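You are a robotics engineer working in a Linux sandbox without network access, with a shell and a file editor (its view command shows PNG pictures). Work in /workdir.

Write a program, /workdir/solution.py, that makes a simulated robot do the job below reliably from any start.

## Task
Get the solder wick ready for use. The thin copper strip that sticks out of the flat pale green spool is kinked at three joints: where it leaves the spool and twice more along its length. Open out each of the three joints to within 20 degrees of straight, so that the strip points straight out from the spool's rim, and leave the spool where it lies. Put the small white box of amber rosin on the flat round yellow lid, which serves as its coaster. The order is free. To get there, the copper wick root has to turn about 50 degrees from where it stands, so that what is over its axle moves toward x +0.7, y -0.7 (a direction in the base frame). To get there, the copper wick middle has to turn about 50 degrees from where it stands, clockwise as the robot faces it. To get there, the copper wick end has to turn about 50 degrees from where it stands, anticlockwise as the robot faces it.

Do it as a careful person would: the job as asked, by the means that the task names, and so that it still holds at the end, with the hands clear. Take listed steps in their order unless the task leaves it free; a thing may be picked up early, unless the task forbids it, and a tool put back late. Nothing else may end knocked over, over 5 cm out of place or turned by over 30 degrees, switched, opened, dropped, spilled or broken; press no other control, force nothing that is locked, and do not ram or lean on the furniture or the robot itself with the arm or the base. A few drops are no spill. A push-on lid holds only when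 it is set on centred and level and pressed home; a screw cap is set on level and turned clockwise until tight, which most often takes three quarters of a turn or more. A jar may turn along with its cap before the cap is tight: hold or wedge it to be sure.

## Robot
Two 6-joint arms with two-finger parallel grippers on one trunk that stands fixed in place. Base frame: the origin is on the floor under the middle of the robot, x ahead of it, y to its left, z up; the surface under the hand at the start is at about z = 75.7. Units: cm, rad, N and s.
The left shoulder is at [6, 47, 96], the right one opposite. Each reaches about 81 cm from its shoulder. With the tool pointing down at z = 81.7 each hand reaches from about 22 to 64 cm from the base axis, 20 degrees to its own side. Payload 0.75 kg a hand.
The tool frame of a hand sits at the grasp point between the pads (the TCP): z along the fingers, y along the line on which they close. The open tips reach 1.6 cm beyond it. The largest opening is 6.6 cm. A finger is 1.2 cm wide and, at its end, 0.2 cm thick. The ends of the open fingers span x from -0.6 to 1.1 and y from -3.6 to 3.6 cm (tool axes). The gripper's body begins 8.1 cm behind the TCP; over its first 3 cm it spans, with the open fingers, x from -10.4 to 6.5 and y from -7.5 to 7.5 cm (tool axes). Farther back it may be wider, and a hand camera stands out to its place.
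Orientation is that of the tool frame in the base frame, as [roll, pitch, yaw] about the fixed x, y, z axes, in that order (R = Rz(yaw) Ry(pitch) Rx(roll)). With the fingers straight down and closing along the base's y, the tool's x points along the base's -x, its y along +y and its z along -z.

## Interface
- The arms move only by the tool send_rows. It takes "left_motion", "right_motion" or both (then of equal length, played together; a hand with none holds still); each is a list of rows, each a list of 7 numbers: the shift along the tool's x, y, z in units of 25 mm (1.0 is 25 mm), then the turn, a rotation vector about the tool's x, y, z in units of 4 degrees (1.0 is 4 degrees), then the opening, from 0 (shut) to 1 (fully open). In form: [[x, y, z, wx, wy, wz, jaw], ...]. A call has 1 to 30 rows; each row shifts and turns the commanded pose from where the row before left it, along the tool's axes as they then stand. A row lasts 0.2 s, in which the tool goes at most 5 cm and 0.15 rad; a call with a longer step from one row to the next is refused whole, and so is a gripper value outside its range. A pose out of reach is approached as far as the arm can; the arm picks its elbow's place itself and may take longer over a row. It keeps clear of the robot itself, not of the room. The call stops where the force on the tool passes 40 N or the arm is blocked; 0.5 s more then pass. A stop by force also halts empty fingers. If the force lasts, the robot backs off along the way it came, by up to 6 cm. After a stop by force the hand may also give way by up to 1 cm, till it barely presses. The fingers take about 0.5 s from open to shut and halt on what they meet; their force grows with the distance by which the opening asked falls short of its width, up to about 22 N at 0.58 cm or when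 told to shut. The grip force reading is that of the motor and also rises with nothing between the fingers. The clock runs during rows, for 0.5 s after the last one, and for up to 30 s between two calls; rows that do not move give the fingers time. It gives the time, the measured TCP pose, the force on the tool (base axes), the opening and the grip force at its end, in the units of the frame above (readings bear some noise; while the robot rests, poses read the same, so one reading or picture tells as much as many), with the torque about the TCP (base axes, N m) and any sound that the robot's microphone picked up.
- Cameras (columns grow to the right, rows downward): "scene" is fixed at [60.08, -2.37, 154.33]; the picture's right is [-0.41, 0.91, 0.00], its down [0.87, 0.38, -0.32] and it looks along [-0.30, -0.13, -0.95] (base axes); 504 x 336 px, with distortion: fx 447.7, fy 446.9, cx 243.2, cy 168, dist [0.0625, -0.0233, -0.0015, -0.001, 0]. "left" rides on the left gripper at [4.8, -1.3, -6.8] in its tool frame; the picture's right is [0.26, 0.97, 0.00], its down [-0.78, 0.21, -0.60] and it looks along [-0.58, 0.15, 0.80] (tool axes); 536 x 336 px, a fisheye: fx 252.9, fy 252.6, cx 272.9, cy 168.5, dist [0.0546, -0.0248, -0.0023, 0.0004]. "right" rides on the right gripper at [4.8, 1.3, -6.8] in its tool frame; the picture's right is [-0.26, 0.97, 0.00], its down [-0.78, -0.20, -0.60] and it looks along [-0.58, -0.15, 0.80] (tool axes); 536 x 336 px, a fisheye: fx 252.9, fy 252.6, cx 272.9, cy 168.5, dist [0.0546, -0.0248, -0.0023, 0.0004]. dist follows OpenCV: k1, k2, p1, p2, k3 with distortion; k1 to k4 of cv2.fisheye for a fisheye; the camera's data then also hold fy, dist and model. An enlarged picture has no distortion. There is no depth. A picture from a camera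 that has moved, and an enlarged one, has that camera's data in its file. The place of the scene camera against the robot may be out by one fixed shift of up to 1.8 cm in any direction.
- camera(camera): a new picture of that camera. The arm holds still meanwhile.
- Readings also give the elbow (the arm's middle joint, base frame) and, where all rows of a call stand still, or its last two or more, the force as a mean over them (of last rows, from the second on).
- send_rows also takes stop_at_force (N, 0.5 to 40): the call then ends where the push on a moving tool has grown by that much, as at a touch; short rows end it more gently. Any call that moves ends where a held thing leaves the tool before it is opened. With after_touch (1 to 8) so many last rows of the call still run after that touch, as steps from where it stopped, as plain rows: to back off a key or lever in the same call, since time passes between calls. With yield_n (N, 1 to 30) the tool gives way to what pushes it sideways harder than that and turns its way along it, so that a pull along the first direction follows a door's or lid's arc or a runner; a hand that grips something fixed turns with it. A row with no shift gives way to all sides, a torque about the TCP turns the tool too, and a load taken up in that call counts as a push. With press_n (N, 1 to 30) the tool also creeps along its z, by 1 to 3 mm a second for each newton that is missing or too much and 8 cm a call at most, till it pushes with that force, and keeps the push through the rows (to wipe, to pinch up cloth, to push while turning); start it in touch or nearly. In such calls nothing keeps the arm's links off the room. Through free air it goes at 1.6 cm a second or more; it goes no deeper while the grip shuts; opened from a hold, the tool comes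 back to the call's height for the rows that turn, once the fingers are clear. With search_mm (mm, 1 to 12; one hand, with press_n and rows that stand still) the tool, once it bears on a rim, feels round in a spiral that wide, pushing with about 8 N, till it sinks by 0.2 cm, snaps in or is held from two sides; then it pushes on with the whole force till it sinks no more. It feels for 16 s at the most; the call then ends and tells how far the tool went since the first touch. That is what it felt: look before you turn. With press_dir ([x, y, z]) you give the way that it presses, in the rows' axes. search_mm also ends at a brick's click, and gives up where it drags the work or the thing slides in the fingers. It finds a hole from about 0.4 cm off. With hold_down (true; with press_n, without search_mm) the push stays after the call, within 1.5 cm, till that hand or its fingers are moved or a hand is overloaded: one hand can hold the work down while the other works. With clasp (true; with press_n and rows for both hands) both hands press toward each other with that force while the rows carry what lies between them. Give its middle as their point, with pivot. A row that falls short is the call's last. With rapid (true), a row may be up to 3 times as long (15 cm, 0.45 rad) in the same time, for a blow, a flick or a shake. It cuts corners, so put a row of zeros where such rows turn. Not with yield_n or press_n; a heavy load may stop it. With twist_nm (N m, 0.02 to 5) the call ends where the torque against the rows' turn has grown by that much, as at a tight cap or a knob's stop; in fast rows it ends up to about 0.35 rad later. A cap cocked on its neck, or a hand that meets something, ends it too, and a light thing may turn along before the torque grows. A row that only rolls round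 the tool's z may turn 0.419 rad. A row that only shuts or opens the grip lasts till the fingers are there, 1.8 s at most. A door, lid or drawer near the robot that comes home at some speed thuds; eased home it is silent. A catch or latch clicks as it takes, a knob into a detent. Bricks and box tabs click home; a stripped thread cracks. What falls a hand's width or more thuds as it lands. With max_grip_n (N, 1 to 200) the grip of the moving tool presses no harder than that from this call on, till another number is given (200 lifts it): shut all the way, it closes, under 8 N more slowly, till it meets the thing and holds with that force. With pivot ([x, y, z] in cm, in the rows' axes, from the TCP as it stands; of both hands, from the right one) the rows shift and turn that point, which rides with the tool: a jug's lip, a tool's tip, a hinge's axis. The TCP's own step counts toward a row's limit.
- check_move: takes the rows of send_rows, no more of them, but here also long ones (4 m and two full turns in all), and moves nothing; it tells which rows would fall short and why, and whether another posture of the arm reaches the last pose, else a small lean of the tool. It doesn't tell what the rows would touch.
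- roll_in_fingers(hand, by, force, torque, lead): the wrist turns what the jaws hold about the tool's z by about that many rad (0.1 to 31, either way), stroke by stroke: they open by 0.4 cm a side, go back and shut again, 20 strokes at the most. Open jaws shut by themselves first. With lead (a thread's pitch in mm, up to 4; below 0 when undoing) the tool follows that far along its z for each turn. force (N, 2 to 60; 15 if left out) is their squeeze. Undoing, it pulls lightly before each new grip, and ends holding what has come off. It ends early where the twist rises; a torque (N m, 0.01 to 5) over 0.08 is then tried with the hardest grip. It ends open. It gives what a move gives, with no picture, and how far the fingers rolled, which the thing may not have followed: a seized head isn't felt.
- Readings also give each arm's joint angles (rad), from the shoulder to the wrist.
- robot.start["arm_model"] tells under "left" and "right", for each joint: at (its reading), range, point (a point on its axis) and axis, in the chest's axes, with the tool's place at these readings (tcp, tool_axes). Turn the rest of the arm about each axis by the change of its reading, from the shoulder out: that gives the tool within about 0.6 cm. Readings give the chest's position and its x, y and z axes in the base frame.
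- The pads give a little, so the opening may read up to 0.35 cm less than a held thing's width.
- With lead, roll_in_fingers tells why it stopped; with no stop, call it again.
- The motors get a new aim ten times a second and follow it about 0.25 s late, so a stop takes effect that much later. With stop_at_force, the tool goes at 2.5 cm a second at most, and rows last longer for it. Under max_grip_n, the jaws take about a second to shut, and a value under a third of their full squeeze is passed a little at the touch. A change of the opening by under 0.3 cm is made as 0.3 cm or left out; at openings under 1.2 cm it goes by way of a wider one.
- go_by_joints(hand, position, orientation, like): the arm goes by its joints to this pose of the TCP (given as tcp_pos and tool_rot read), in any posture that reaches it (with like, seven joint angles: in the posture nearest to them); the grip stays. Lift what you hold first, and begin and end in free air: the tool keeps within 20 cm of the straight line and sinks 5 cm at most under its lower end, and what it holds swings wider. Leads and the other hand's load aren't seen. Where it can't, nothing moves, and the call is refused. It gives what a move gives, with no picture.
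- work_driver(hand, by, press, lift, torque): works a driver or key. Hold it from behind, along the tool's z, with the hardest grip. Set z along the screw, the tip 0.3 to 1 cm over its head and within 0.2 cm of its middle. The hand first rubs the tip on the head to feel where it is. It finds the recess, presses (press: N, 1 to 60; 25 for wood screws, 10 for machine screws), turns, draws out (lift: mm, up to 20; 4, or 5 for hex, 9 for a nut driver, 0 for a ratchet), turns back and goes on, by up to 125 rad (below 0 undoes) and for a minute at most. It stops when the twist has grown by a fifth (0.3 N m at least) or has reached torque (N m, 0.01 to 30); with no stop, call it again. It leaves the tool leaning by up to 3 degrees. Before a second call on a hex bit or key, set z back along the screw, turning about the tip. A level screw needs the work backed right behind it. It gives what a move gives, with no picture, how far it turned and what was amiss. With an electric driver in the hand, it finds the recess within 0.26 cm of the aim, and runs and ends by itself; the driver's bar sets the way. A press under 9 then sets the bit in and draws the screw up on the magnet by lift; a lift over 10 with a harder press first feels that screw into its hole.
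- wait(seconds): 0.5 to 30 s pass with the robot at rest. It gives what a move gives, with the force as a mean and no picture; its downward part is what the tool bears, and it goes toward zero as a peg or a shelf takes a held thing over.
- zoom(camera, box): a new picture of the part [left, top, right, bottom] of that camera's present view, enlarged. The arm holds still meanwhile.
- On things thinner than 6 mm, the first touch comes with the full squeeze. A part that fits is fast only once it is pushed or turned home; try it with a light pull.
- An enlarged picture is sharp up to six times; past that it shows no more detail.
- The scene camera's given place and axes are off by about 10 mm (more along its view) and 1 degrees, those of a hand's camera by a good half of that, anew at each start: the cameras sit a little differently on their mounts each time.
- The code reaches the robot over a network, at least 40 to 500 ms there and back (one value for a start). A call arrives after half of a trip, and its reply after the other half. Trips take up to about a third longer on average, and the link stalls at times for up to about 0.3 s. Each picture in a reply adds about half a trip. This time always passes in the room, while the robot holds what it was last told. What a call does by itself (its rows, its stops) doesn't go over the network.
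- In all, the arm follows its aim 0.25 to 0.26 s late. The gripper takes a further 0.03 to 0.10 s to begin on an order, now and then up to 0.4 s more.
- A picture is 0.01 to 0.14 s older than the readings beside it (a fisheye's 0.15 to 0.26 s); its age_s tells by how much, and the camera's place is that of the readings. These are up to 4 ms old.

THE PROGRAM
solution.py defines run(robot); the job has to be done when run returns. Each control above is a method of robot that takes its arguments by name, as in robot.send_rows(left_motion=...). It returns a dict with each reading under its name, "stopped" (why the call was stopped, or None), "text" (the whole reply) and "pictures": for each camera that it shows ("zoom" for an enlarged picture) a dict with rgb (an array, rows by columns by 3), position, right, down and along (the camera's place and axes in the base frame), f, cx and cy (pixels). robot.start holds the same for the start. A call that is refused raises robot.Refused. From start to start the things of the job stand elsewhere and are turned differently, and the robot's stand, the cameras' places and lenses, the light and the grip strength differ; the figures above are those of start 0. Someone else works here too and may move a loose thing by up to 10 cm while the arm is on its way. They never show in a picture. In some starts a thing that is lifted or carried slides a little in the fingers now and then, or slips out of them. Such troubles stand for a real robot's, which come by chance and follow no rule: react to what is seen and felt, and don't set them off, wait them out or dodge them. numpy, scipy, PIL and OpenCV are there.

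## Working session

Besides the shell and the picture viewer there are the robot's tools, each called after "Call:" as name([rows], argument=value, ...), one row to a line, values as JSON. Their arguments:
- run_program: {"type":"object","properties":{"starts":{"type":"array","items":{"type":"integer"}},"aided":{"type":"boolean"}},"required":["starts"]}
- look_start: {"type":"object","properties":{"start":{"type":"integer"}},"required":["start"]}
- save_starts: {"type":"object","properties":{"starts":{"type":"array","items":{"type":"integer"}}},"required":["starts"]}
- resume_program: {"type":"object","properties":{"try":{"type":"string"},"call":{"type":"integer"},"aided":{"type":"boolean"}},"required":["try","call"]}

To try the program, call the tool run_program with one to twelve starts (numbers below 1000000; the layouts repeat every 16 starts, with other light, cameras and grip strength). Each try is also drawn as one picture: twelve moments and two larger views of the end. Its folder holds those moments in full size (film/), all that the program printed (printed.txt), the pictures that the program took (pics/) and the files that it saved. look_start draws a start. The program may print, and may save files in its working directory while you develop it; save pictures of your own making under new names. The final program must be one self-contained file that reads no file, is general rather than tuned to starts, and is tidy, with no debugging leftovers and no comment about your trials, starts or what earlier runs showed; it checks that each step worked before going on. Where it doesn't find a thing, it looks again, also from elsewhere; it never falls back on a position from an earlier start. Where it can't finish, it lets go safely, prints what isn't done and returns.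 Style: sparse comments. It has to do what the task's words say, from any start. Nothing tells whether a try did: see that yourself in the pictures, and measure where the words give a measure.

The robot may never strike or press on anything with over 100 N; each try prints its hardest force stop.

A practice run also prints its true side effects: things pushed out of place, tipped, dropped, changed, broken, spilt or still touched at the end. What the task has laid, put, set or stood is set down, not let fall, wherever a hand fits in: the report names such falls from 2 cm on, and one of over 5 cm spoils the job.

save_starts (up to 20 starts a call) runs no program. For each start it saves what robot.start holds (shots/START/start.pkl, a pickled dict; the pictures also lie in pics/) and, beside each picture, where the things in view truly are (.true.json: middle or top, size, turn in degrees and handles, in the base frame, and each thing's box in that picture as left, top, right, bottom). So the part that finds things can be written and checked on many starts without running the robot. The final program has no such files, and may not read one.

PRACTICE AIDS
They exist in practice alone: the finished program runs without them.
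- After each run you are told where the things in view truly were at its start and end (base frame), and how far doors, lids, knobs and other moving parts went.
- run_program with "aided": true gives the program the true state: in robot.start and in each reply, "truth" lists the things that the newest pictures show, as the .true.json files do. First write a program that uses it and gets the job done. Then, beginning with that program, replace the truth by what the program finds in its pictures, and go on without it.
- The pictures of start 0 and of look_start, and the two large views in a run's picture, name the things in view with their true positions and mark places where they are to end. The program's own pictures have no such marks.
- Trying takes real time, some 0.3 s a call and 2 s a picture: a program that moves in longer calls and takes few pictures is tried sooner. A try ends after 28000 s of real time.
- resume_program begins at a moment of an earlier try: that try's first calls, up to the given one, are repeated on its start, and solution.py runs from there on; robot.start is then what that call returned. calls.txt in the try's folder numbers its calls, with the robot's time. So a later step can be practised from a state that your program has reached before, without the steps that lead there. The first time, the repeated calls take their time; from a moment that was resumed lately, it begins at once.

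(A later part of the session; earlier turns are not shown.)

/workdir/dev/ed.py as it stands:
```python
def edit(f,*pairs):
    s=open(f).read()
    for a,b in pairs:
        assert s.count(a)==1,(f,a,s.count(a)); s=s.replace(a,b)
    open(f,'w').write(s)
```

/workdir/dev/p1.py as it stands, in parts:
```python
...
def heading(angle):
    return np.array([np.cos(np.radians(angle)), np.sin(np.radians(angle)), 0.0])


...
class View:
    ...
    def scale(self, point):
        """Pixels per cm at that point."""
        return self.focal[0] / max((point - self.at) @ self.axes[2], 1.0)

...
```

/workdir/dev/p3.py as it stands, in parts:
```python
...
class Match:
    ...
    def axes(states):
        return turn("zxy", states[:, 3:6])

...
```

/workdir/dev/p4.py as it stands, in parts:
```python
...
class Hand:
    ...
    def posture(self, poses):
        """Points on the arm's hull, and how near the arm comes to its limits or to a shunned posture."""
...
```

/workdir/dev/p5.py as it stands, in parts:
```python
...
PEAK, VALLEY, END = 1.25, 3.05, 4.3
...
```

```bash
cd /workdir; cat dev/p3.py dev/p4.py
```

```text
# ---------------------------------------------------------------- things
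# A thing is measured by laying a model of its edges over the picture. A state of the model is
# [x, y, z, yaw, tilt about x, tilt about y]; the tilts take up the error of a hand's readings.

ANY_YAW = 90.0


class Thing:
    """Where a thing stands: the middle of its underside, its heading and the strip's kinks."""

    def __init__(self, at, yaw=0.0, kinks=(0.0, 0.0, 0.0), clarity=1.0):
        self.at, self.yaw = np.array(at, float), yaw
        self.kinks, self.clarity = np.array(kinks, float), clarity

    def place(self, points):
        return self.at + np.asarray(points, float) @ turn("z", self.yaw).T


def strip_joints(kinks):
    """The strip's three joints and its end, in the spool's axes."""
    kinks = np.asarray(kinks, float)
    joints, axes = [STRIP_ROOT + 0 * kinks], np.eye(3)
    for length, swerve, kink in zip(STRIP_LENGTHS, STRIP_SWERVES, kinks.T):
        axes = axes @ turn("ZY", np.stack(np.broadcast_arrays(swerve, -kink), -1))
        joints.append(joints[-1] + length * axes[..., 0])
    return np.stack(joints, -2)


def along_strip(kinks, lengths):
    joints, marks = strip_joints(kinks), np.cumsum([0, *STRIP_LENGTHS])
    return np.stack([np.interp(lengths, marks, joints[:, k]) for k in range(3)], -1)


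def pieces(corners, count):
    """The lines between successive corners, each cut into pieces: (..., piece, its two ends, 3)."""
    a, b = corners[..., :-1, None, None, :], corners[..., 1:, None, None, :]
    parts = (np.arange(count)[:, None, None] + np.array([[0], [1]])) / count
    return (a + (b - a) * parts).reshape(*corners.shape[:-2], -1, 2, 3)


def circle(radius, height, count=48):
    points = ring(radius * (1 + (np.pi / count)**2 / 3), count, height)
    return pieces(np.vstack([points, points[:1]]), 1)


def search(score, guess, spread, widths, size=150):
    """The best state within three spreads of the guess, by evolution under an ever sharper score."""
    random = np.random.default_rng(0)

    def loss(steps, width):
        return 0.004 * np.sum(steps**2, 1) - score(guess + steps * spread, width)

    steps = random.normal(size=(20 * size, len(guess))).clip(-3, 3) * (spread > 0)
    steps = steps[np.argsort(loss(steps, widths[0]))[:size]]
    for width in np.geomspace(*widths, 100):
        leader = steps[random.integers(size // 3, size=size)]
        a, b = steps[random.integers(size, size=(2, size))]
        trials = np.clip(steps + random.uniform(0.1, 0.9, (size, 1)) * (leader - steps + a - b), -3, 3)
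        old, new = loss(steps, width), loss(trials, width)
        steps = np.where((new < old)[:, None], trials, steps)[np.argsort(np.minimum(old, new))]
    return guess + steps[0] * spread


class Match:
    """Reads an image along the edges of a model, for many states at once."""

    def __init__(self, view, image, guess):
        self.view, self.guess, self.scale = view, guess, view.scale(guess.at)
        self.image = np.array(image, np.float32)
        self.image[view.hidden > 0] = np.nan

    @staticmethod
    def axes(states):
        return turn("zxy", states[:, 3:6])

    def camera(self, states):
        """Where the camera is, in the model's axes."""
        return np.einsum("nij,ni->nj", self.axes(states), self.view.at - states[:, :3])

    def pixels(self, states, points):
        points = points.reshape(len(points), -1, 3) @ self.axes(states).transpose(0, 2, 1)
        return self.view.pixels(states[:, None, :3] + points)

    def read(self, states, points):
        return sample(self.image, self.pixels(states, points[None]), np.nan)

    def beside(self, states, edges, *offsets):
        """The image's mean along each edge, at each of these distances to its left."""
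        ends = self.pixels(states, edges if edges.ndim == 4 else edges[None])
        a, run = ends[:, ::2], ends[:, 1::2] - ends[:, ::2]
        points = a + run * np.array([1 / 6, 1 / 2, 5 / 6])[:, None, None, None]
        left = unit(run)[..., ::-1] * (self.scale, -self.scale)
        return [sample(self.image, points + offset * left, np.nan).mean(0) for offset in offsets]

    def step(self, states, edges, width):
        width = max(width, 1.2 / self.scale)
        left, right = self.beside(states, edges, width, -width)
        return np.nan_to_num(left - right)

    def fit(self, score, doubt, yaw_doubt, blur):
        """The best state near the guess; a yaw that is not known is sought quarter by quarter."""
        loose = self.view.pivot is not None
        spread = np.array([doubt, doubt, min(doubt, 0.7) * loose, min(yaw_doubt, 20), 3.5 * loose, 3.5 * loose])
        yaws = (0, 90, 180, 270) if yaw_doubt == ANY_YAW else (self.guess.yaw,)
        states = np.array([search(score, np.array([*self.guess.at, yaw, 0, 0]), spread, (blur, 0.035))
                           for yaw in yaws])
        return states[[np.argmax(score(states, 0.05))]]

    def thing(self, state, *strip):
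        """The thing as it stands against the fingertips once the bench is taken as level."""
        at = state[:3]
        if self.view.pivot is not None:
            at = self.view.pivot + (at - self.view.pivot) @ turn("xy", state[4:6])
        return Thing(at, wrap(state[3]), *strip)


def measure_lid(view, guess, doubt, _):
    match = Match(view, np.clip(tints(view.colour)[1] / -0.5, 0, 1), guess)
    foot, top = circle(LID_RADIUS, 0.05), circle(LID_RADIUS - 0.05, LID_HEIGHT - 0.03)

    def outline(states):
        near = match.camera(states) @ foot.mean(1).T > LID_RADIUS**2
        return np.where(near[..., None, None], foot, top)

    best = match.fit(lambda states, width: match.step(states, outline(states), width).mean(1), doubt, 0, 0.5)
    steps = np.subtract(*match.beside(best, outline(best), 0.2, -0.2))
    steps = steps[np.isfinite(steps)]
    return match.thing(best[0]) if len(steps) > 8 and np.mean(steps > 0.25) > 0.65 else None


def measure_box(view, guess, doubt, yaw_doubt):
    match = Match(view, np.log(view.colour), guess)
    half = BOX_SIZE / 2
    edges, faces = [], []
    for axis, first, second in itertools.product(range(3), (-1, 1), (-1, 1)):
        normals = np.roll(np.eye(3), -axis, 0)[1:] * [[first], [second]]
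        ends = (normals.sum(0) + np.outer((-1, 1), np.eye(3)[axis]) + UP) * half
        count = round(BOX_SIZE[axis] / 0.7)
        edges.append(pieces(ends, count))
        faces += [normals] * count
    edges, faces = np.vstack(edges), np.array(faces)
    near, far, side = WINDOW
    rim = np.array([(near, -side), (far, -side), (far, side), (near, side), (near, -side)])
    rim = pieces(np.column_stack([rim, np.full(5, BOX_SIZE[2])]), 3)
    window = grid((0.4, 1.15, 1.9), (-0.5, 0, 0.5), [BOX_SIZE[2]])
    cover = grid((-0.2, -1.1, -1.9), (-0.6, 0, 0.6), [BOX_SIZE[2]])

    def amber(states):
        inside = match.read(states, window)
        return np.nan_to_num(np.clip((inside[..., 0] - inside[..., 1]) / 0.5, 0, 1)).mean(1)

    def score(states, width):
        facing = np.einsum("efk,nk->nef", faces, match.camera(states) - half * UP) > np.abs(faces) @ half
        strength = np.linalg.norm(match.step(states, edges, width), axis=-1)
        outline = np.average(strength / (strength + 0.1 + 0.4 * width), 1, facing.any(-1))
        recess = -match.step(states, rim, width)[..., 2]
        recess = np.maximum(recess, -0.4 * recess)  # glare can make the rosin lighter than its rim
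        white = np.nan_to_num(np.clip(1 - 2 * np.ptp(match.read(states, cover), axis=-1), 0, 1)).mean(1)
        return outline + 0.5 * (recess / (recess + 0.25)).mean(1) + 0.2 * (amber(states) + white)

    best = match.fit(score, doubt, yaw_doubt, 0.2)
    return match.thing(best[0]) if score(best, 0.06) > 1.15 and amber(best) > 0.15 else None


def measure_spool(view, guess, doubt, yaw_doubt):
    red, blue, _ = tints(view.colour)
    label = Match(view, np.clip(red / -0.3, 0, 1), guess)
    outer, inner = (circle(radius, SPOOL_HEIGHT) for radius in LABEL_RADII)
    rims = np.vstack([outer[:, ::-1], inner[::2]])
    best = label.fit(lambda states, width: label.step(states, rims, width).mean(1), doubt, 0, 0.27)
    if label.step(best, rims, 0.06).mean() < 0.3:
        return None
    copper = Match(view, np.clip((red - 0.3 * blue) / 0.6, 0, 1), guess)

    def score(states, width):
        """For states that also hold the slopes of the strip's three pieces."""
        joints = strip_joints(np.diff(states[:, 6:], prepend=0))
        beyond = joints[:, 3:] + (joints[:, 3:] - joints[:, 2:3]) * [[0.05], [0.3]]
        edges = np.concatenate([pieces(joints, 4), beyond[:, None]], 1)
        offsets = (-0.14 - width, -width / 2, width / 2, 0.14 + width)
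        out_right, right, left, out_left = copper.beside(states, edges, *offsets)
        ridge = np.nan_to_num((left + right) / 2 - np.maximum(out_left, out_right))
        return ridge[:, :-1].mean(1) - 0.15 * ridge[:, -1].clip(0) - 0.5 * excess(0, joints[..., 2]).sum(1)

    spread = np.array([0, 0, 0, yaw_doubt, 0, 0, 30, 30, 30])
    state = search(score, np.array([*best[0], 25, 10, 25]), spread, (0.16, 0.1))
    return label.thing(state, np.diff(state[6:], prepend=0), score(state[None], 0.08)[0])


# For each thing: how it is measured, and the middle and radius of what has to be in the picture.
MODELS = {"spool": (measure_spool, (2.3, -0.3, 0.5), 6.3), "lid": (measure_lid, (0, 0, 0.5), 5.0),
          "box": (measure_box, (0, 0, 1.0), 4.2)}


def sight(look, name, guess, doubt, yaw_doubt):
    """Measures the thing in an enlarged picture of its surroundings; None where it is not there."""
    measure, middle, radius = MODELS[name]
    if yaw_doubt == ANY_YAW:
        middle, radius = (0, 0, middle[2]), radius + middle[0]
    return measure(look(guess.place(middle), radius + doubt), guess, doubt, yaw_doubt)


# ---------------------------------------------------------------- arms
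# A pose is [x, y, z, yaw, lean, roll] of the point between the fingertips. With all angles zero
# the fingers point down; a lean takes the wrist and the camera back against the yaw's heading.

TIP, TIP_HALF_WIDTH, FULL_OPENING = 1.6, 0.48, 6.6
# How far each joint's aim may stray to either side before the joint overcomes its friction.
PLAY = np.array([0.14, 1.2, 0.4, 0.1, 0.22, 0.15])
NEAR_ENOUGH = np.array([0.09, 0.09, 0, 0.4, 0.4, 0.4])


def attitude(poses):
    poses = np.asarray(poses, float)
    angles = (poses[..., 3:] * (1, -1, 1)).reshape(-1, 3)
    axes = Rotation.from_euler("ZYX", angles, degrees=True).as_matrix() * (-1, 1, -1)
    return axes.reshape(poses.shape[:-1] + (3, 3))


def forearm_axes(joints):
    return turn("ZY", (joints[0], 90 - joints[1] + joints[2]))


def moved(poses, shift):
    poses = np.array(poses, float)
    poses[..., :3] += shift
    return poses


def backed(poses, height):
    """The poses drawn up by that much and back the way they lean, which keeps the work in view."""
    down = attitude(poses)[..., 2]
    return moved(poses, height * (0.7 * down / down[..., 2:] + 0.3 * UP))


def behind(poses):
    """The level direction toward the camera's side of the hand."""
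    return unit(attitude(poses)[..., 0] * (1, 1, 0))


def extent(change):
    """Size of a change of pose in cm, a turn counted by how far it swings the wrist."""
    return np.linalg.norm(change[:3]) + 0.35 * np.abs(change[3:]).sum()


def gripper_outline(opening):
    """Points on the gripper's hull, in tool axes from between the fingertips."""
    corners = [(0.5 + 0.29 * up, opening / 2 + 0.15 + 0.42 * up, -up) for up in np.linspace(0, 6.6, 7)]
    corners += [(2.5, y, -up) for y in (3.8, 7.6) for up in (8.8, 12)] + [(3, 3, -18), (3, 3, -22)]
    corners += [(-x, y, z) for x, y, z in corners]
    corners += [(-10.8, 3, -10.4), (-11.6, 3, -13), (-7, 3, -10.4), (-7, 3, -15.8),
                (5.7, 2.8, -8.6), (6.8, 2.8, -8.8), (6.8, 2.8, -11)]
    return np.array(corners + [(x, -y, z) for x, y, z in corners], float)


class Hand:
    """An arm and its camera. Its places are those of the scene camera: its readings less a shift."""

    def __init__(self, robot, side):
        self.robot, self.side = robot, side
        start = robot.start
        model = start["arm_model"][side]
        joints = np.array(model["point"], float)
        self.shoulder = start["chest position"] + joints[1] @ np.array(start["chest axes"])
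        self.upper_arm = np.linalg.norm(joints[3] - joints[1])
        self.forearm = np.linalg.norm(joints[5] - joints[3])
        self.length = np.linalg.norm(model["tcp"] - joints[5]) + TIP
        outward = np.sign(self.shoulder[1])
        self.rest = np.array([12, 19 * outward, 97, -35 * outward, 0, 0], float)
        self.lookout = np.array([30, 7 * outward, 90], float)
        self.shift, self.camera_offset, self.shunned = np.zeros(3), None, []
        self.read(start)
        self.aim, self.opening, self.slack = self.pose.copy(), FULL_OPENING, 0 * PLAY
        self.mounted = View(start["pictures"][side]), self.pose[:3].copy(), self.axes

    def read(self, reply):
        self.axes = Rotation.from_euler("xyz", reply[self.side + "_tool_rot"]).as_matrix()
        self.pose = self.pose_of(reply[self.side + "_tcp_pos"] + TIP * self.axes[:, 2] - self.shift, self.axes)
        self.width = reply[self.side + "_grip_width"]

    def pose_of(self, tips, axes):
        angles = Rotation.from_matrix(axes * (-1, 1, -1)).as_euler("ZYX", degrees=True)
        return self.unwound(np.concatenate([tips, angles * (1, -1, 1)]))

    def align(self, error):
        """Takes up the difference between where this hand and the scene camera see a thing."""
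        self.shift = self.shift + error
        self.pose, self.aim, self.rest, self.lookout, self.shoulder = (
            moved(place, -error) for place in (self.pose, self.aim, self.rest, self.lookout, self.shoulder))

    def forget_calibration(self):
        self.align(-self.shift)
        self.camera_offset = None

    def unwound(self, poses):
        """The same poses with the yaw counted the way that the wrist can turn to it."""
        poses = np.array(poses, float)
        span = poses[..., :3] - self.length * attitude(poses)[..., 2] - self.shoulder
        azimuth = bearing(span)
        poses[..., 3] = azimuth + wrap(poses[..., 3] - azimuth)
        return poses

    def joints(self, pose):
        """Angles of the shoulder (round and up), the elbow and the wrist (roll, bend and twist)."""
        axes, upper, fore = attitude(pose), self.upper_arm, self.forearm
        span = pose[:3] - self.length * axes[:, 2] - self.shoulder
        elbow = np.arccos(np.clip((span @ span - upper**2 - fore**2) / (2 * upper * fore), -1, 1))
        up = np.arcsin(unit(span)[2]) + np.arctan2(fore * np.sin(elbow), upper + fore * np.cos(elbow))
        arm = [bearing(span), np.degrees(up), np.degrees(elbow)]
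        return np.append(arm, Rotation.from_matrix(forearm_axes(arm).T @ axes).as_euler("ZYZ", degrees=True))

    def pose_at(self, joints):
        upper, fore = turn("ZY", (joints[0], 90 - joints[1])), forearm_axes(joints)
        axes = fore @ turn("ZYZ", joints[3:])
        span = self.upper_arm * upper + self.forearm * fore + self.length * axes
        return self.pose_of(self.shoulder + span[:, 2], axes)

    def posture(self, poses):
        """Points on the arm's hull, and how near the arm comes to its limits or to a shunned posture."""
        axes = attitude(poses)
        wrist = poses[..., :3] - self.length * axes[..., 2]
        out = unit(wrist - self.shoulder)
        span = np.linalg.norm(wrist - self.shoulder, axis=-1)
        spare = self.upper_arm + self.forearm - span
        along = np.minimum((self.upper_arm**2 + span**2 - self.forearm**2) / (2 * span),
                           self.upper_arm - 0.01)[..., None]
        elbow = (self.shoulder + along * out
                 + np.sqrt(self.upper_arm**2 - along**2) * unit(UP - out * out[..., 2:]))
        forearm = unit(wrist - elbow)
        bend = angle_between(forearm, axes[..., 2])
        twist = angle_between(unit(np.cross(forearm, axes[..., 2])), axes[..., 1])
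        strain = (0.2 * excess(5.5, spare)**2 + 0.5 * excess(3, spare)**2 + (excess(twist, 120) / 30)**2
                  + (excess(25, bend) / 5)**2 + (excess(bend, 110) / 5)**2)
        for place in self.shunned:
            strain += 0.3 * excess(6, np.linalg.norm(wrist - self.shoulder - place, axis=-1))**2
        hinge = unit(np.cross(UP, out))
        corner = elbow + 5.5 * np.cross(unit(elbow - self.shoulder), hinge)
        hull = [(point, 7) for point in (corner, (corner + elbow) / 2, elbow, elbow + 5 * forearm)]
        hull += [(elbow + part * (wrist - elbow), 2.5) for part in (0.33, 0.5, 0.67, 0.83, 1)]
        hull += [(elbow + part * (self.shoulder - elbow), 2.7) for part in (0.13, 0.26, 0.4, 0.55)]
        hull = [point + side * half * hinge for point, half in hull for side in (-1, 0, 1)]
        return np.stack(hull, -2), strain + 100 * ((spare < 1) | (twist > 166))

    def move(self, *poses, opening=None, pace=2.8, rest=0):
        """Goes through the poses, by so many cm a row, and then stands still for some rows."""
        self.opening = self.opening if opening is None else opening
        path = [self.aim]
        for pose in poses:
            path += list(np.linspace(path[-1], pose, int(extent(pose - path[-1]) / pace) + 2)[1:])
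        path = np.array(path + path[-1:] * rest)
        axes = attitude(path)
        shifts = np.einsum("nij,ni->nj", axes[:-1], np.diff(path[:, :3] - TIP * axes[..., 2], axis=0))
        turns = Rotation.from_matrix(axes[:-1].transpose(0, 2, 1) @ axes[1:]).as_rotvec(degrees=True)
        jaw = np.full(len(turns), self.opening / FULL_OPENING)
        rows = np.column_stack([shifts / 2.5, turns / 4, jaw]).tolist()
        for change in np.diff([self.joints(pose) for pose in path], axis=0):
            self.slack = np.clip(self.slack + wrap(change), -PLAY, PLAY)
        for first in range(0, len(rows), 30):
            reply = self.robot.send_rows(**{self.side + "_motion": rows[first:first + 30]})
            self.read(reply)
            self.aim = path[min(first + 30, len(rows))]
            if reply["stopped"] or np.linalg.norm(self.aim[:3] - self.pose[:3]) > 5.5:
                self.aim, self.slack = self.pose.copy(), 0 * PLAY
                if "left the tool" not in str(reply["stopped"]):
                    self.shun()
                raise Trouble(f"the {self.side} hand fell short: {reply['stopped'] or 'out of reach'}")

    def shun(self):
        """Makes later plans keep away from the arm's present posture."""
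        self.shunned.append(self.pose[:3] - self.length * self.axes[:, 2] - self.shoulder)

    def step_to(self, pose):
        """Takes up the play of the joints that turn back, then turns each by what it still lacks."""
        pose = pose - np.clip(pose - self.pose, -NEAR_ENOUGH, NEAR_ENOUGH)
        lack = wrap(self.joints(pose) - self.joints(self.pose))
        lack[np.abs(lack) < 0.06] = 0
        taut = self.joints(self.aim) + np.where(lack == 0, 0, np.sign(lack) * PLAY - self.slack)
        self.move(self.pose_at(taut), self.pose_at(taut + lack), pace=1.8)

    def glide(self, pose, step=0.7, within=0.6):
        """Goes to the pose along a straight line, in steps that each make up for the last one's error."""
        for point in np.linspace(self.pose, pose, int(extent(pose - self.pose) / step) + 2)[1:]:
            self.step_to(point)
        for _ in range(3):
            if np.linalg.norm(pose[:3] - self.pose[:3]) > within:
                self.step_to(pose)

    def touch_down(self, pose):
        """Sinks toward the pose, and on below it, till something bears the hand; then lets up."""
        start, step = self.pose, 0.25
        free_aim, lost = self.aim, 0.0
        for _ in range(80):
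            height = self.pose[2]
            if height < pose[2] - 2.5:
                break
            part = np.clip((start[2] - height + step) / max(start[2] - pose[2], 0.1), 0, 1)
            point = start + part * (pose - start)
            point[2] = height - step
            self.step_to(point)
            lost += self.pose[2] - point[2]
            if height - self.pose[2] > 0.6 * step:
                free_aim, lost = self.aim, 0.0
            elif lost > np.interp(self.pose[2] - pose[2], (0, 0.8), (0.65, 2.2)):
                self.move(free_aim)
                return
        raise Trouble(f"the {self.side} hand met nothing where it went down")

    def rise(self, height):
        self.glide(moved(self.pose, height * UP), step=0.8)

    def park(self):
        if extent(self.aim - self.rest) > 0.1:
            self.move(self.rest)

    def face(self, point):
        """Turns the camera from the lookout so that it sees the point between the open fingers."""
        way = point - self.lookout
        lean = np.degrees(np.arctan2(np.hypot(*way[:2]), -way[2])) - 30
        pose = self.unwound([*self.lookout, bearing(way), lean, 0])
        self.move(pose, opening=FULL_OPENING, rest=2)

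    def look(self, centre, radius, load=None):
        """An enlarged picture of what lies within the radius of that point."""
        first, tips, axes = self.mounted
        box = first.frame(tips + axes @ self.axes.T @ (centre - self.pose[:3]), radius)
        return self.view(self.robot.zoom(camera=self.side, box=box)["pictures"]["zoom"], load)

    def view(self, picture, load=None):
        offset = np.zeros(3) if self.camera_offset is None else self.camera_offset
        view = View(picture, self.axes @ offset - self.shift, self.pose[:3])
        inner = self.width / 2 - 0.08
        finger = [(x * (0.55 + 0.27 * up), y, 0.05 - up) for up in (0, 5.5) for x in (-1, 1)
                  for y in (inner, inner + 0.26 + 0.36 * up)]
        for part in (finger, np.multiply(finger, (1, -1, 1)), *([] if load is None else [load])):
            view.hide(self.pose[:3] + part @ self.axes.T)
        return view

    def find_own_tips(self, backdrop):
        """Measures where the camera truly sits, from the dark fingertips against the bench."""
        xs, ys = np.arange(-3, 3.6, 0.02), np.arange(-6.6, 6.6, 0.02)
        plane = np.stack(np.broadcast_arrays(xs[:, None], ys, 0.0), -1)
        brightest, found = 0.0, np.full(3, np.inf)
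        for aside in ((-3, 0, 0), (-1, 4, 0), (-2, -4, 0), (3, 1, 0), (-5, 7, 0), (-5, -7, 0)):
            self.face(backdrop + aside)
            view = self.look(self.pose[:3], 6.4)
            colour = sample(view.colour, view.pixels(self.pose[:3] + plane @ self.axes.T))
            brightest = np.maximum(brightest, colour.max(-1))
            camera = (view.at - self.pose[:3]) @ self.axes
            before, found = found, camera_offset(brightest, xs, ys, camera, self.width)
            if np.linalg.norm(found - before) < 0.08:
                self.camera_offset = found
                return
        raise Trouble(f"the {self.side} camera does not show the fingertips clearly")


def camera_offset(light, xs, ys, camera, opening):
    """How far the camera is off its given place, from a picture redrawn in the fingertips' plane."""
    dark = cv2.morphologyEx((light < 0.55).astype(np.uint8), cv2.MORPH_OPEN, np.ones((3, 3)))
    _, labels = cv2.connectedComponents(dark)
    fronts, insides = [], []
    for side in (-1, 1):
        roots = labels[:, side * ys > 4.5]
        if not roots.any():
            return np.full(3, np.nan)
        rows, columns = np.nonzero(labels == np.bincount(roots[roots > 0]).argmax())
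        x, y = xs[rows], side * ys[columns]
        inside = y[x > x.max() - 1.2].min()
        fronts.append(x[y < inside + 0.3].max())
        insides.append(side * inside)
    scale = (insides[1] - insides[0]) / opening
    if not 0.75 < scale < 1.3 or abs(fronts[1] - fronts[0]) > 0.3:
        return np.full(3, np.nan)
    seen = np.array([np.mean(fronts) - TIP_HALF_WIDTH * scale, np.mean(insides), 0])
    return -camera - (seen - camera) / scale
```

```bash
cd /workdir; cat dev/p5.py
```

```text
# ---------------------------------------------------------------- plans

PEAK, VALLEY, END = 1.25, 3.05, 4.3
GRIP_HEIGHT, GRIP_DEPTH = 1.45, 0.7
CARRY_HEIGHT, GATE_HEIGHT = 2.9, 9.0
RELAY_COST, HOPELESS = 5.0, 45.0


class Room:
    """What stands on the bench, each as a distance map, a height and the least gap to keep from it."""

    def __init__(self, chart, cabinet, mat, things):
        self.chart, self.things, self.solids = chart, things, {}
        self.microscope = [(mat + a, mat + b, radius) for a, b, radius in MICROSCOPE]
        beside_mat = chart.points[..., 1] - mat[1]
        self.solids["mat"] = ((beside_mat - 1.0).astype(np.float32), MAT_HEIGHT, 0.0)
        self.solids["clutter"] = ((beside_mat + 3.0).astype(np.float32), CLUTTER_HEIGHT, -1.0)
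        if cabinet.any():
            outside, inside = (cv2.distanceTransform(mask.astype(np.uint8), cv2.DIST_L2, 5)
                               for mask in (~cabinet, cabinet))
            self.solids["cabinet"] = ((outside - inside) * chart.cell - 0.5, CABINET_HEIGHT + 0.5, 1.0)
        spool, box = things["spool"], things["box"]
        strip = Thing(spool.place(STRIP_ROOT + (STRIP_LENGTHS.sum() / 2, 0, 0)), spool.yaw)
        self.add("spool", spool, (0, 0), SPOOL_RADIUS, SPOOL_HEIGHT)
        self.add("strip", strip, (STRIP_LENGTHS.sum() / 2, 0), 0.1, strip_joints(spool.kinks)[:, 2].max())
        self.add("lid", things["lid"], (0, 0), LID_RADIUS, LID_HEIGHT)
        self.add("box", box, BOX_SIZE[:2] / 2, 0, box.at[2] - BENCH + BOX_SIZE[2])

    def add(self, name, thing, half, radius, height):
        out = np.abs(((self.chart.points - thing.at) @ turn("z", thing.yaw))[..., :2]) - half
        field = np.linalg.norm(np.maximum(out, 0), axis=-1) + np.minimum(out.max(-1), 0) - radius
        self.solids[name] = (field.astype(np.float32), height, 0.7)

    def gap(self, name, points):
        field, height, _ = self.solids[name]
        beside, over = self.chart.read(field, points), points[..., 2] - BENCH - height
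        return np.where((beside > 0) & (over > 0), np.hypot(beside, over), np.maximum(beside, over))

    def microscope_gap(self, points):
        gaps = []
        for a, b, radius in self.microscope:
            part = np.clip((points - a) @ (b - a) / np.sum((b - a)**2), 0, 1)[..., None]
            gaps.append(np.linalg.norm(points - a - part * (b - a), axis=-1) - radius)
        return np.min(gaps, axis=0)

    def cost(self, hand, poses, outline, touching=()):
        """How badly each pose strains the arm or crowds what stands about."""
        arm, cost = hand.posture(poses)
        points = poses[..., None, :3] + outline @ np.swapaxes(attitude(poses), -1, -2)
        margin = 0.5 + 0.13 * np.linalg.norm(outline, axis=-1)
        high = outline[:, 2] < -3
        cost = cost + 4 * excess(margin[high], points[..., high, 2] - BENCH).max(-1)**2
        for name in self.solids.keys() - set(touching):
            gap, least = self.gap(name, points), self.solids[name][2]
            cost = cost + (excess(margin, gap)**2 + 8 * excess(least, gap)**2).max(-1)
        gap = self.microscope_gap(np.concatenate([arm, points[..., high, :]], -2)).min(-1)
        return cost + 0.5 * excess(4, gap)**2 + 12 * excess(2.2, gap)**2

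    def gate(self, hand, poses):
        """Where the hand passes between travel and its work at each pose, swung clear of the microscope."""
        inward = unit((hand.shoulder - poses[..., :3]) * (1, 1, 0))
        gates = moved(backed(poses, BENCH + GATE_HEIGHT - poses[..., 2:3]), inward + 1.5 * behind(poses))
        lack = np.clip(4 - self.microscope_gap(hand.posture(gates)[0]).min(-1), 0, 3)
        return moved(gates, 1.5 * lack[..., None] * np.cross(inward, UP))

    def cost_of_visit(self, hand, poses, outline, touching):
        """The worst cost on the way from the hand's rest down to each pose."""
        gates = self.gate(hand, poses)
        way = [gates + part * (hand.rest - gates) for part in (0.3, 0.15, 0)]
        way += [backed(poses, height) for height in (4.5, 2, 0)]
        return self.cost(hand, np.stack(way), outline, touching).max(0)


def posed(hand, points, angles):
    return hand.unwound(np.concatenate(np.broadcast_arrays(points, angles), -1))


def plan_press(room, hands):
    """Cost, hand and angles for pressing on the strip with the edge of the shut tips across it."""
    spool = room.things["spool"]
    spots = spool.place(along_strip((0, 0, 0), (PEAK, END)))
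    choices = grid((-90, 90), (-24, -12, 0, 12, 24), range(0, 26, 5), range(-30, 31, 6))
    side, askew, lean, roll = choices.T
    angles = np.column_stack([spool.yaw + side + askew, lean, roll])
    options = []
    for hand in hands:
        poses = posed(hand, spots[:, None], angles)
        cost = room.cost_of_visit(hand, poses, gripper_outline(0), ["strip"])
        cost = cost.max(0) + (askew / 25)**2 + ((lean - 6) / 12)**2 + (roll / 25)**2
        options.append((cost.min(), hand, poses[0, cost.argmin(), 3:] - (spool.yaw, 0, 0)))
    return min(options, key=lambda option: option[0])


class Grip:
    """A way to hold the box: the hand's turn against it and its lean. Shut askew, the fingers square it.

    For tight places, the fingers open less and take the box by its nearer end.
    """

    def __init__(self, hand, across, askew, tight, lean):
        self.hand, self.across, self.askew, self.tight, self.lean = hand, across, askew, tight, lean
        self.width = BOX_SIZE[1] if across % 180 == 0 else BOX_SIZE[0]
        self.opening = min(self.width + (1.9 if tight else 3.2) + abs(askew) / 20, FULL_OPENING)
        self.cost = ((self.width > BOX_SIZE[1]) + 1.5 * tight + (lean / (40 if lean > 0 else 20))**2
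                     + (excess(lean, 33) / 7)**2 + abs(askew) * self.width / 60 + (askew / 35)**4)

    def pose(self, at, yaw):
        """The hand's pose where the box stands there with that heading."""
        angles = np.stack(np.broadcast_arrays(yaw + self.across + self.askew, self.lean, 0.0), -1)
        pose = posed(self.hand, at + GRIP_HEIGHT * UP, angles)
        return moved(pose, GRIP_DEPTH * attitude(pose)[..., 2] + 1.2 * self.tight * behind(pose))

    def load(self):
        """Points on the hull of the held box, in tool axes, with room for it to slide."""
        pose = self.pose(np.zeros(3), -self.askew)
        corners = grid(np.linspace(-0.55, 0.55, 5), (-0.6, 0.6), (-0.1, 1)) * BOX_SIZE
        return (corners - pose[:3]) @ attitude(pose)

    def cost_at(self, room, at, yaw, touching):
        outline = np.vstack([gripper_outline(self.opening), self.load()])
        return room.cost_of_visit(self.hand, self.pose(at, yaw), outline, touching)

    def route(self, room, start, at, tried=4):
        """Cost and poses of the best way to carry the box from the hand's pose to that spot."""
        yaws = np.arange(0.0, 360, 7.5)
        ends = self.pose(at, yaws)
        costs = self.cost_at(room, at, yaws, ["box", "lid"]) + ((ends[:, 3] - start[3]) / 120)**2
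        level = self.pose((BENCH + CARRY_HEIGHT) * UP, 0.0)[2]
        outline, options = np.vstack([gripper_outline(self.width), self.load()]), []
        for k in np.argsort(costs)[:tried]:
            for back, higher in grid((0, 3, 6, 9, 12), (0, 2)):
                way = np.array([start, start, ends[k], ends[k]])
                way[1:3, 0] = np.minimum(way[1:3, 0], way[:, 0].max() - back)
                way[:, 2] = level + higher
                poses = np.linspace(way[:-1], way[1:], 12)
                along = room.cost(self.hand, poses, outline, ["box"]).mean(0)
                lengths = [extent(leg) for leg in np.diff(way, axis=0)]
                options.append((costs[k] + (0.2 * along + 0.01) @ lengths + 0.5 * higher, way))
        return min(options, key=lambda option: option[0])


def relay_spot(room, hands):
    """A free place among the things that both arms reach with ease."""
    corners = np.array([thing.at for thing in room.things.values()])
    low, high = corners.min(0) - (3, 1, 0), corners.max(0) + (0, 1, 0)
    spots = grid(np.arange(low[0], high[0]), np.arange(low[1], high[1]), [BENCH])
    free = np.min([room.gap(name, spots) for name in room.solids], axis=0)
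    far = np.max([np.linalg.norm(spots - hand.shoulder, axis=1) for hand in hands], axis=0)
    return spots[np.argmin(far + 3 * excess(5.5, free)**2)]


def plan_box(room, hands):
    """Cost, hand, grip and target of the box's next move: to the lid, or within the other arm's reach."""
    box, lid = room.things["box"], room.things["lid"]
    holds = [*grid((0, 180), range(-40, 41, 10), [False]), *grid((0, 180), range(-20, 21, 10), [True]),
             *grid((90, 270), range(-16, 17, 8), [False])]
    grips = [Grip(hand, *hold, lean) for hand in hands for hold in holds for lean in range(-12, 46, 3)]
    picks = [grip.cost + grip.cost_at(room, box.at, box.yaw, ["box"]) for grip in grips]
    targets = [(0, lid.at + LID_HEIGHT * UP)]
    relay = relay_spot(room, hands)
    if apart(relay, box.at) > 5:
        targets.append((RELAY_COST, relay))
    best = (HOPELESS, None, None, None)
    for extra, target in targets:
        for k in np.argsort(picks):
            if picks[k] + extra >= best[0]:
                break
            grip = grips[k]
            cost = picks[k] + extra + grip.route(room, grip.pose(box.at, box.yaw), target, 1)[0]
            if cost < best[0]:
                best = (cost, grip.hand, grip, target)
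    return best
```

```bash
cd /workdir; cat dev/p6.py; cat dev/mk.sh
```

```text
# ---------------------------------------------------------------- job

ROUNDS = 14
MOVED = 3.0
CROWDED = 8.0
CENTRED, ON_LID = 1.1, 2.0
STRAIGHT, FLAT_KINKS = 20.0, np.array([-4.0, 2.0, 0.0])


class Job:
    def __init__(self, robot):
        self.robot = robot
        self.hands = [Hand(robot, side) for side in ("left", "right")]
        self.things, self.fixtures, self.room = {}, None, None
        self.straight_at, self.missed_at = None, None
        self.box_error, self.placings = np.inf, 0

    def undone(self):
        checks = {"straighten the strip": self.straight_at is not None,
                  "put the box on the lid": self.box_error < ON_LID}
        return [step for step, done in checks.items() if not done]

    def work(self):
        """Takes stock and does one step; True once nothing is left to do."""
        self.survey()
        box_done = self.box_error < (CENTRED if self.placings < 2 else ON_LID)
        if box_done and self.straight_at is not None:
            return True
        if box_done or (self.straight_at is None and not self.box_in_the_way()):
            self.straighten(*self.choose(plan_press))
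        else:
            self.move_box(*self.choose(plan_box))
        return False

    def box_in_the_way(self):
        cost = plan_press(self.room, self.hands)[0]
        return cost > CROWDED and plan_box(self.room, self.hands)[0] < cost + CROWDED

    def clear(self):
        """Sets down what is still held and takes both hands away, the lower one first."""
        for hand in sorted(self.hands, key=lambda hand: hand.pose[2]):
            if self.room and hand.pose[2] < BENCH + GATE_HEIGHT - 2:
                if hand.opening == 0 and hand.width > 1:
                    hand.touch_down(np.array([*hand.pose[:2], BENCH + GRIP_HEIGHT, *hand.pose[3:]]))
                    hand.move(opening=min(hand.width + 2, FULL_OPENING), rest=3)
                hand.rise(1.5)
                hand.move(moved(self.room.gate(hand, hand.aim), 1.5 * UP), pace=2)
            hand.park()

    # ------------------------------------------------------------ looking

    def survey(self):
        self.box_error = np.inf
        self.clear()
        scene = View(self.robot.camera(camera="scene")["pictures"]["scene"])

        def look(centre, radius):
            return View(self.robot.zoom(camera="scene", box=scene.frame(centre, radius))["pictures"]["zoom"])

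        before, found, spots = self.things, {}, spot_things(scene)
        for name in MODELS:
            for spot in (spots[name], before[name].at if name in before else None):
                if spot is not None and found.get(name) is None:
                    found[name] = self.examine(look, name, spot, found)
            found[name] = found.get(name) or self.look_round(name, found)
        self.things, self.box_error = found, apart(found["box"].at, found["lid"].at)
        if self.fixtures is None:
            chart = Chart(scene, (47, 0, BENCH), (37, 50), 0.25)
            self.fixtures = chart, find_cabinet(chart, found), find_mat(chart, found)
        spool = found["spool"]
        if self.straight_at is not None and apart(self.straight_at, spool.place(strip_joints((0, 0, 0))[3])) > 2.5:
            self.straight_at = None
        # From above, the kinks cannot be told; a strip not known to lie flat is given its full height.
        spool.kinks = np.array([50, -50, 50]) if self.straight_at is None else FLAT_KINKS
        self.room = Room(*self.fixtures, found)

    @staticmethod
    def examine(look, name, spot, found):
        """Measures a thing of which only the rough place is known."""
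        raised = name == "box" and apart(spot, found["lid"].at) < LID_RADIUS + 0.7
        thing = sight(look, name, Thing([*spot[:2], BENCH + LID_HEIGHT * raised]), 1.2, ANY_YAW)
        if thing is None or thing.clarity < 0.4:
            return None
        raised = name == "box" and apart(thing.at, found["lid"].at) < LID_RADIUS
        thing.at[2] = BENCH + LID_HEIGHT * raised
        return thing

    def look_round(self, name, found):
        """Seeks with the hands' cameras what the scene camera does not show."""
        for hand in self.hands:
            if hand.camera_offset is None:
                self.calibrate(hand, found.get("spool"))
            for point in grid((45, 58), np.sign(hand.lookout[1]) * np.array([0, 12]), [BENCH]):
                hand.face(point)
                picture = self.robot.camera(camera=hand.side)["pictures"][hand.side]
                spot = spot_things(hand.view(picture))[name]
                thing = None if spot is None else self.examine(hand.look, name, spot, found)
                if thing is not None:
                    hand.park()
                    return thing
            hand.park()
        raise Trouble(f"no camera shows the {name}")

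    @staticmethod
    def calibrate(hand, spool):
        hand.find_own_tips(spool.at if spool else np.array([45, 0, BENCH]))
        seen = spool and sight(hand.look, "spool", spool, 1.8, 5)
        if seen and apart(seen.at, spool.at) < 1.5 * MOVED:
            hand.align(seen.at - spool.at)

    def choose(self, planner):
        """The planner's choice, made with the chosen hand's camera calibrated."""
        while True:
            cost, hand, *plan = planner(self.room, self.hands)
            if cost >= HOPELESS:
                raise Trouble("neither hand can get there safely")
            if hand.camera_offset is not None:
                return hand, *plan
            self.calibrate(hand, self.things["spool"])
            hand.park()

    def meet(self, hand, name, pose, opening):
        """Brings the hand to its gate and aligns it on the thing, unless that was moved meanwhile."""
        known = self.things[name]
        hand.move(self.room.gate(hand, pose), opening=opening, rest=2)
        # Where the scene camera finds a missed thing unmoved, it is the hand's readings that are off.
        again = self.missed_at is not None and apart(self.missed_at, known.at) < 1
        seen = sight(hand.look, name, known, 1.1 * (1 + again), 6)
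        if seen is None or apart(seen.at, known.at) > MOVED * (1 + again):
            self.missed_at = known.at
            if again:
                hand.forget_calibration()
            raise Trouble(f"the {name} is no longer where it was")
        hand.align(seen.at - known.at)
        return Thing(known.at, seen.yaw if seen.clarity > 0.8 else known.yaw, known.kinks)

    @staticmethod
    def follow(hand, name, known, doubt):
        hand.move(rest=1)
        seen = sight(hand.look, name, known, doubt, 4)
        if seen is None:
            raise Trouble(f"the {hand.side} camera lost the {name}")
        return seen

    # ------------------------------------------------------------ strip

    def straighten(self, hand, angles):
        """Presses the strip down on the bench, joint by joint, till it is seen to be straight."""
        def pose_on(spool, kinks, mark):
            return posed(hand, spool.place(along_strip(kinks, mark)), angles + (spool.yaw, 0, 0))

        def inspect(spool):
            views = []
            for mark, ahead, height in ((2.8, 0.7, 5.0), (3.8, 1.6, 6.5), (1.6, 0.0, 7.5)):
                pose = pose_on(spool, (0, 0, 0), mark)
                hand.glide(moved(backed(pose, height), ahead * heading(pose[3])), step=3, within=1.0)
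                views.append(self.follow(hand, "spool", spool, 0.7))
                if views[-1].clarity > 0.86:
                    break
            spool = max(views, key=lambda seen: seen.clarity)
            if spool.clarity < 0.55:
                raise Trouble("the strip does not show clearly")
            return spool

        spool = self.things["spool"]
        spool = inspect(self.meet(hand, "spool", pose_on(spool, (0, 0, 0), VALLEY), 0))
        for _ in range(6):
            if np.abs(spool.kinks - FLAT_KINKS).max() < 12:
                break
            # Tips that came down on a steep slope would squeeze the strip away, and the spool with it.
            peak, valley, end = strip_joints(spool.kinks)[1:, 2]
            mark = VALLEY if valley > 0.6 else PEAK if 4 * peak > end else END
            start, end = pose_on(spool, spool.kinks, mark), pose_on(spool, (0, 0, 0), mark)
            hand.glide(moved(start, 1.5 * UP), step=1.5)
            hand.glide(moved(start, 0.5 * UP), within=0.3)
            hand.touch_down(end)
            hand.rise(1.5)
            spool = inspect(spool)
        if np.abs(spool.kinks).max() > STRAIGHT - 3:
            raise Trouble(f"the strip is still kinked by {np.abs(spool.kinks).max():.0f} degrees")
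        self.straight_at = spool.place(strip_joints((0, 0, 0))[3])

    # ------------------------------------------------------------ box

    def move_box(self, hand, grip, target):
        box = self.things["box"]
        box = self.meet(hand, "box", grip.pose(box.at, box.yaw), grip.opening)
        for height in (4.5, 2.8):
            hand.glide(backed(grip.pose(box.at, box.yaw), height), step=2.5)
            box = self.follow(hand, "box", box, 0.5)
        pick = grip.pose(box.at, box.yaw)
        hand.glide(pick, within=0.3)
        hand.move(opening=0, rest=4)
        if abs(hand.width - grip.width) > 0.45:
            hand.shun()
            hand.move(opening=grip.opening, rest=3)
            raise Trouble("the fingers did not close on the box")

        way = grip.route(self.room, pick, target)[1]
        hand.rise(way[0, 2] - hand.pose[2])
        self.carry(hand, grip, way[1:])
        end = grip.pose(target, way[-1, 3] - grip.across - grip.askew)
        if target[2] > BENCH:
            hand.move(rest=1)
            lid = sight(lambda *area: hand.look(*area, grip.load()), "lid", self.things["lid"], 1.4, 0)
            if lid is None:
                self.carry(hand, grip, way[-2::-1])
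                self.set_down(hand, grip, pick)
                raise Trouble("the lid is no longer where it was")
            end = moved(end, lid.at - self.things["lid"].at)
            self.placings += 1
        self.set_down(hand, grip, end)
        self.things["box"] = Thing(target)

    @staticmethod
    def carry(hand, grip, way):
        for pose in way:
            hand.glide(pose, step=2.5)
            if hand.width < grip.width - 0.6:
                raise Trouble("the box slipped out of the fingers")

    def set_down(self, hand, grip, pose):
        self.carry(hand, grip, [np.array([*pose[:2], max(hand.pose[2], pose[2] + 1), *pose[3:]])])
        hand.touch_down(pose)
        hand.move(opening=grip.opening, rest=3)
        hand.rise(1.5)
        hand.glide(backed(pose, 3.5), step=1.5, within=1.0)


def run(robot):
    job = Job(robot)
    for _ in range(ROUNDS):
        try:
            if job.work():
                print("The strip is straight and the box stands on the lid.")
                return
        except (Trouble, robot.Refused) as trouble:
            print(f"Looking again: {trouble}")
    try:
        job.survey()
    except (Trouble, robot.Refused) as trouble:
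        print(f"No last look: {trouble}")
    print("Not done:", ", ".join(job.undone()) or "nothing")
#!/bin/bash
cd /workdir/dev; cat "$@" > /workdir/solution.py; python3 -m py_compile /workdir/solution.py && wc -l /workdir/solution.py
```

```bash
cd /workdir/dev; python3 - <<'E'
from ed import edit
edit('p5.py',("PEAK, VALLEY, END = 1.25, 3.05, 4.3\n","PEAK, VALLEY, END = 1.25, 3.05, 4.3  # where to press, along the strip from its root\n"))
edit('p1.py',('        """Pixels per cm at that point."""\n','        """Pixels per cm at that point."""\n'))
edit('p3.py',('        """Where the camera is, in the model\'s axes."""\n','        """Where the camera is, in the model\'s axes."""\n'))
edit('p4.py',('        """An enlarged picture of what lies within the radius of that point."""\n',''),
 ('        """Makes later plans keep away from the arm\'s present posture."""\n','        """Makes later plans keep away from the arm\'s present posture."""\n'))
edit('p5.py',('        """The hand\'s pose where the box stands there with that heading."""\n',''),
 ('    """A free place among the things that both arms reach with ease."""\n','    """A free place among the things that both arms reach with ease."""\n'))
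edit('p6.py',('        """Measures a thing of which only the rough place is known."""\n',''))
E
./mk.sh p1.py p2.py p3.py p4.py p5.py p6.py; md5sum /workdir/solution.py; cp /workdir/solution.py /workdir/dev/final_a.py
```

```text
1172 /workdir/solution.py
323ed84040a2bc8506fa5ec1149be400  /workdir/solution.py
```

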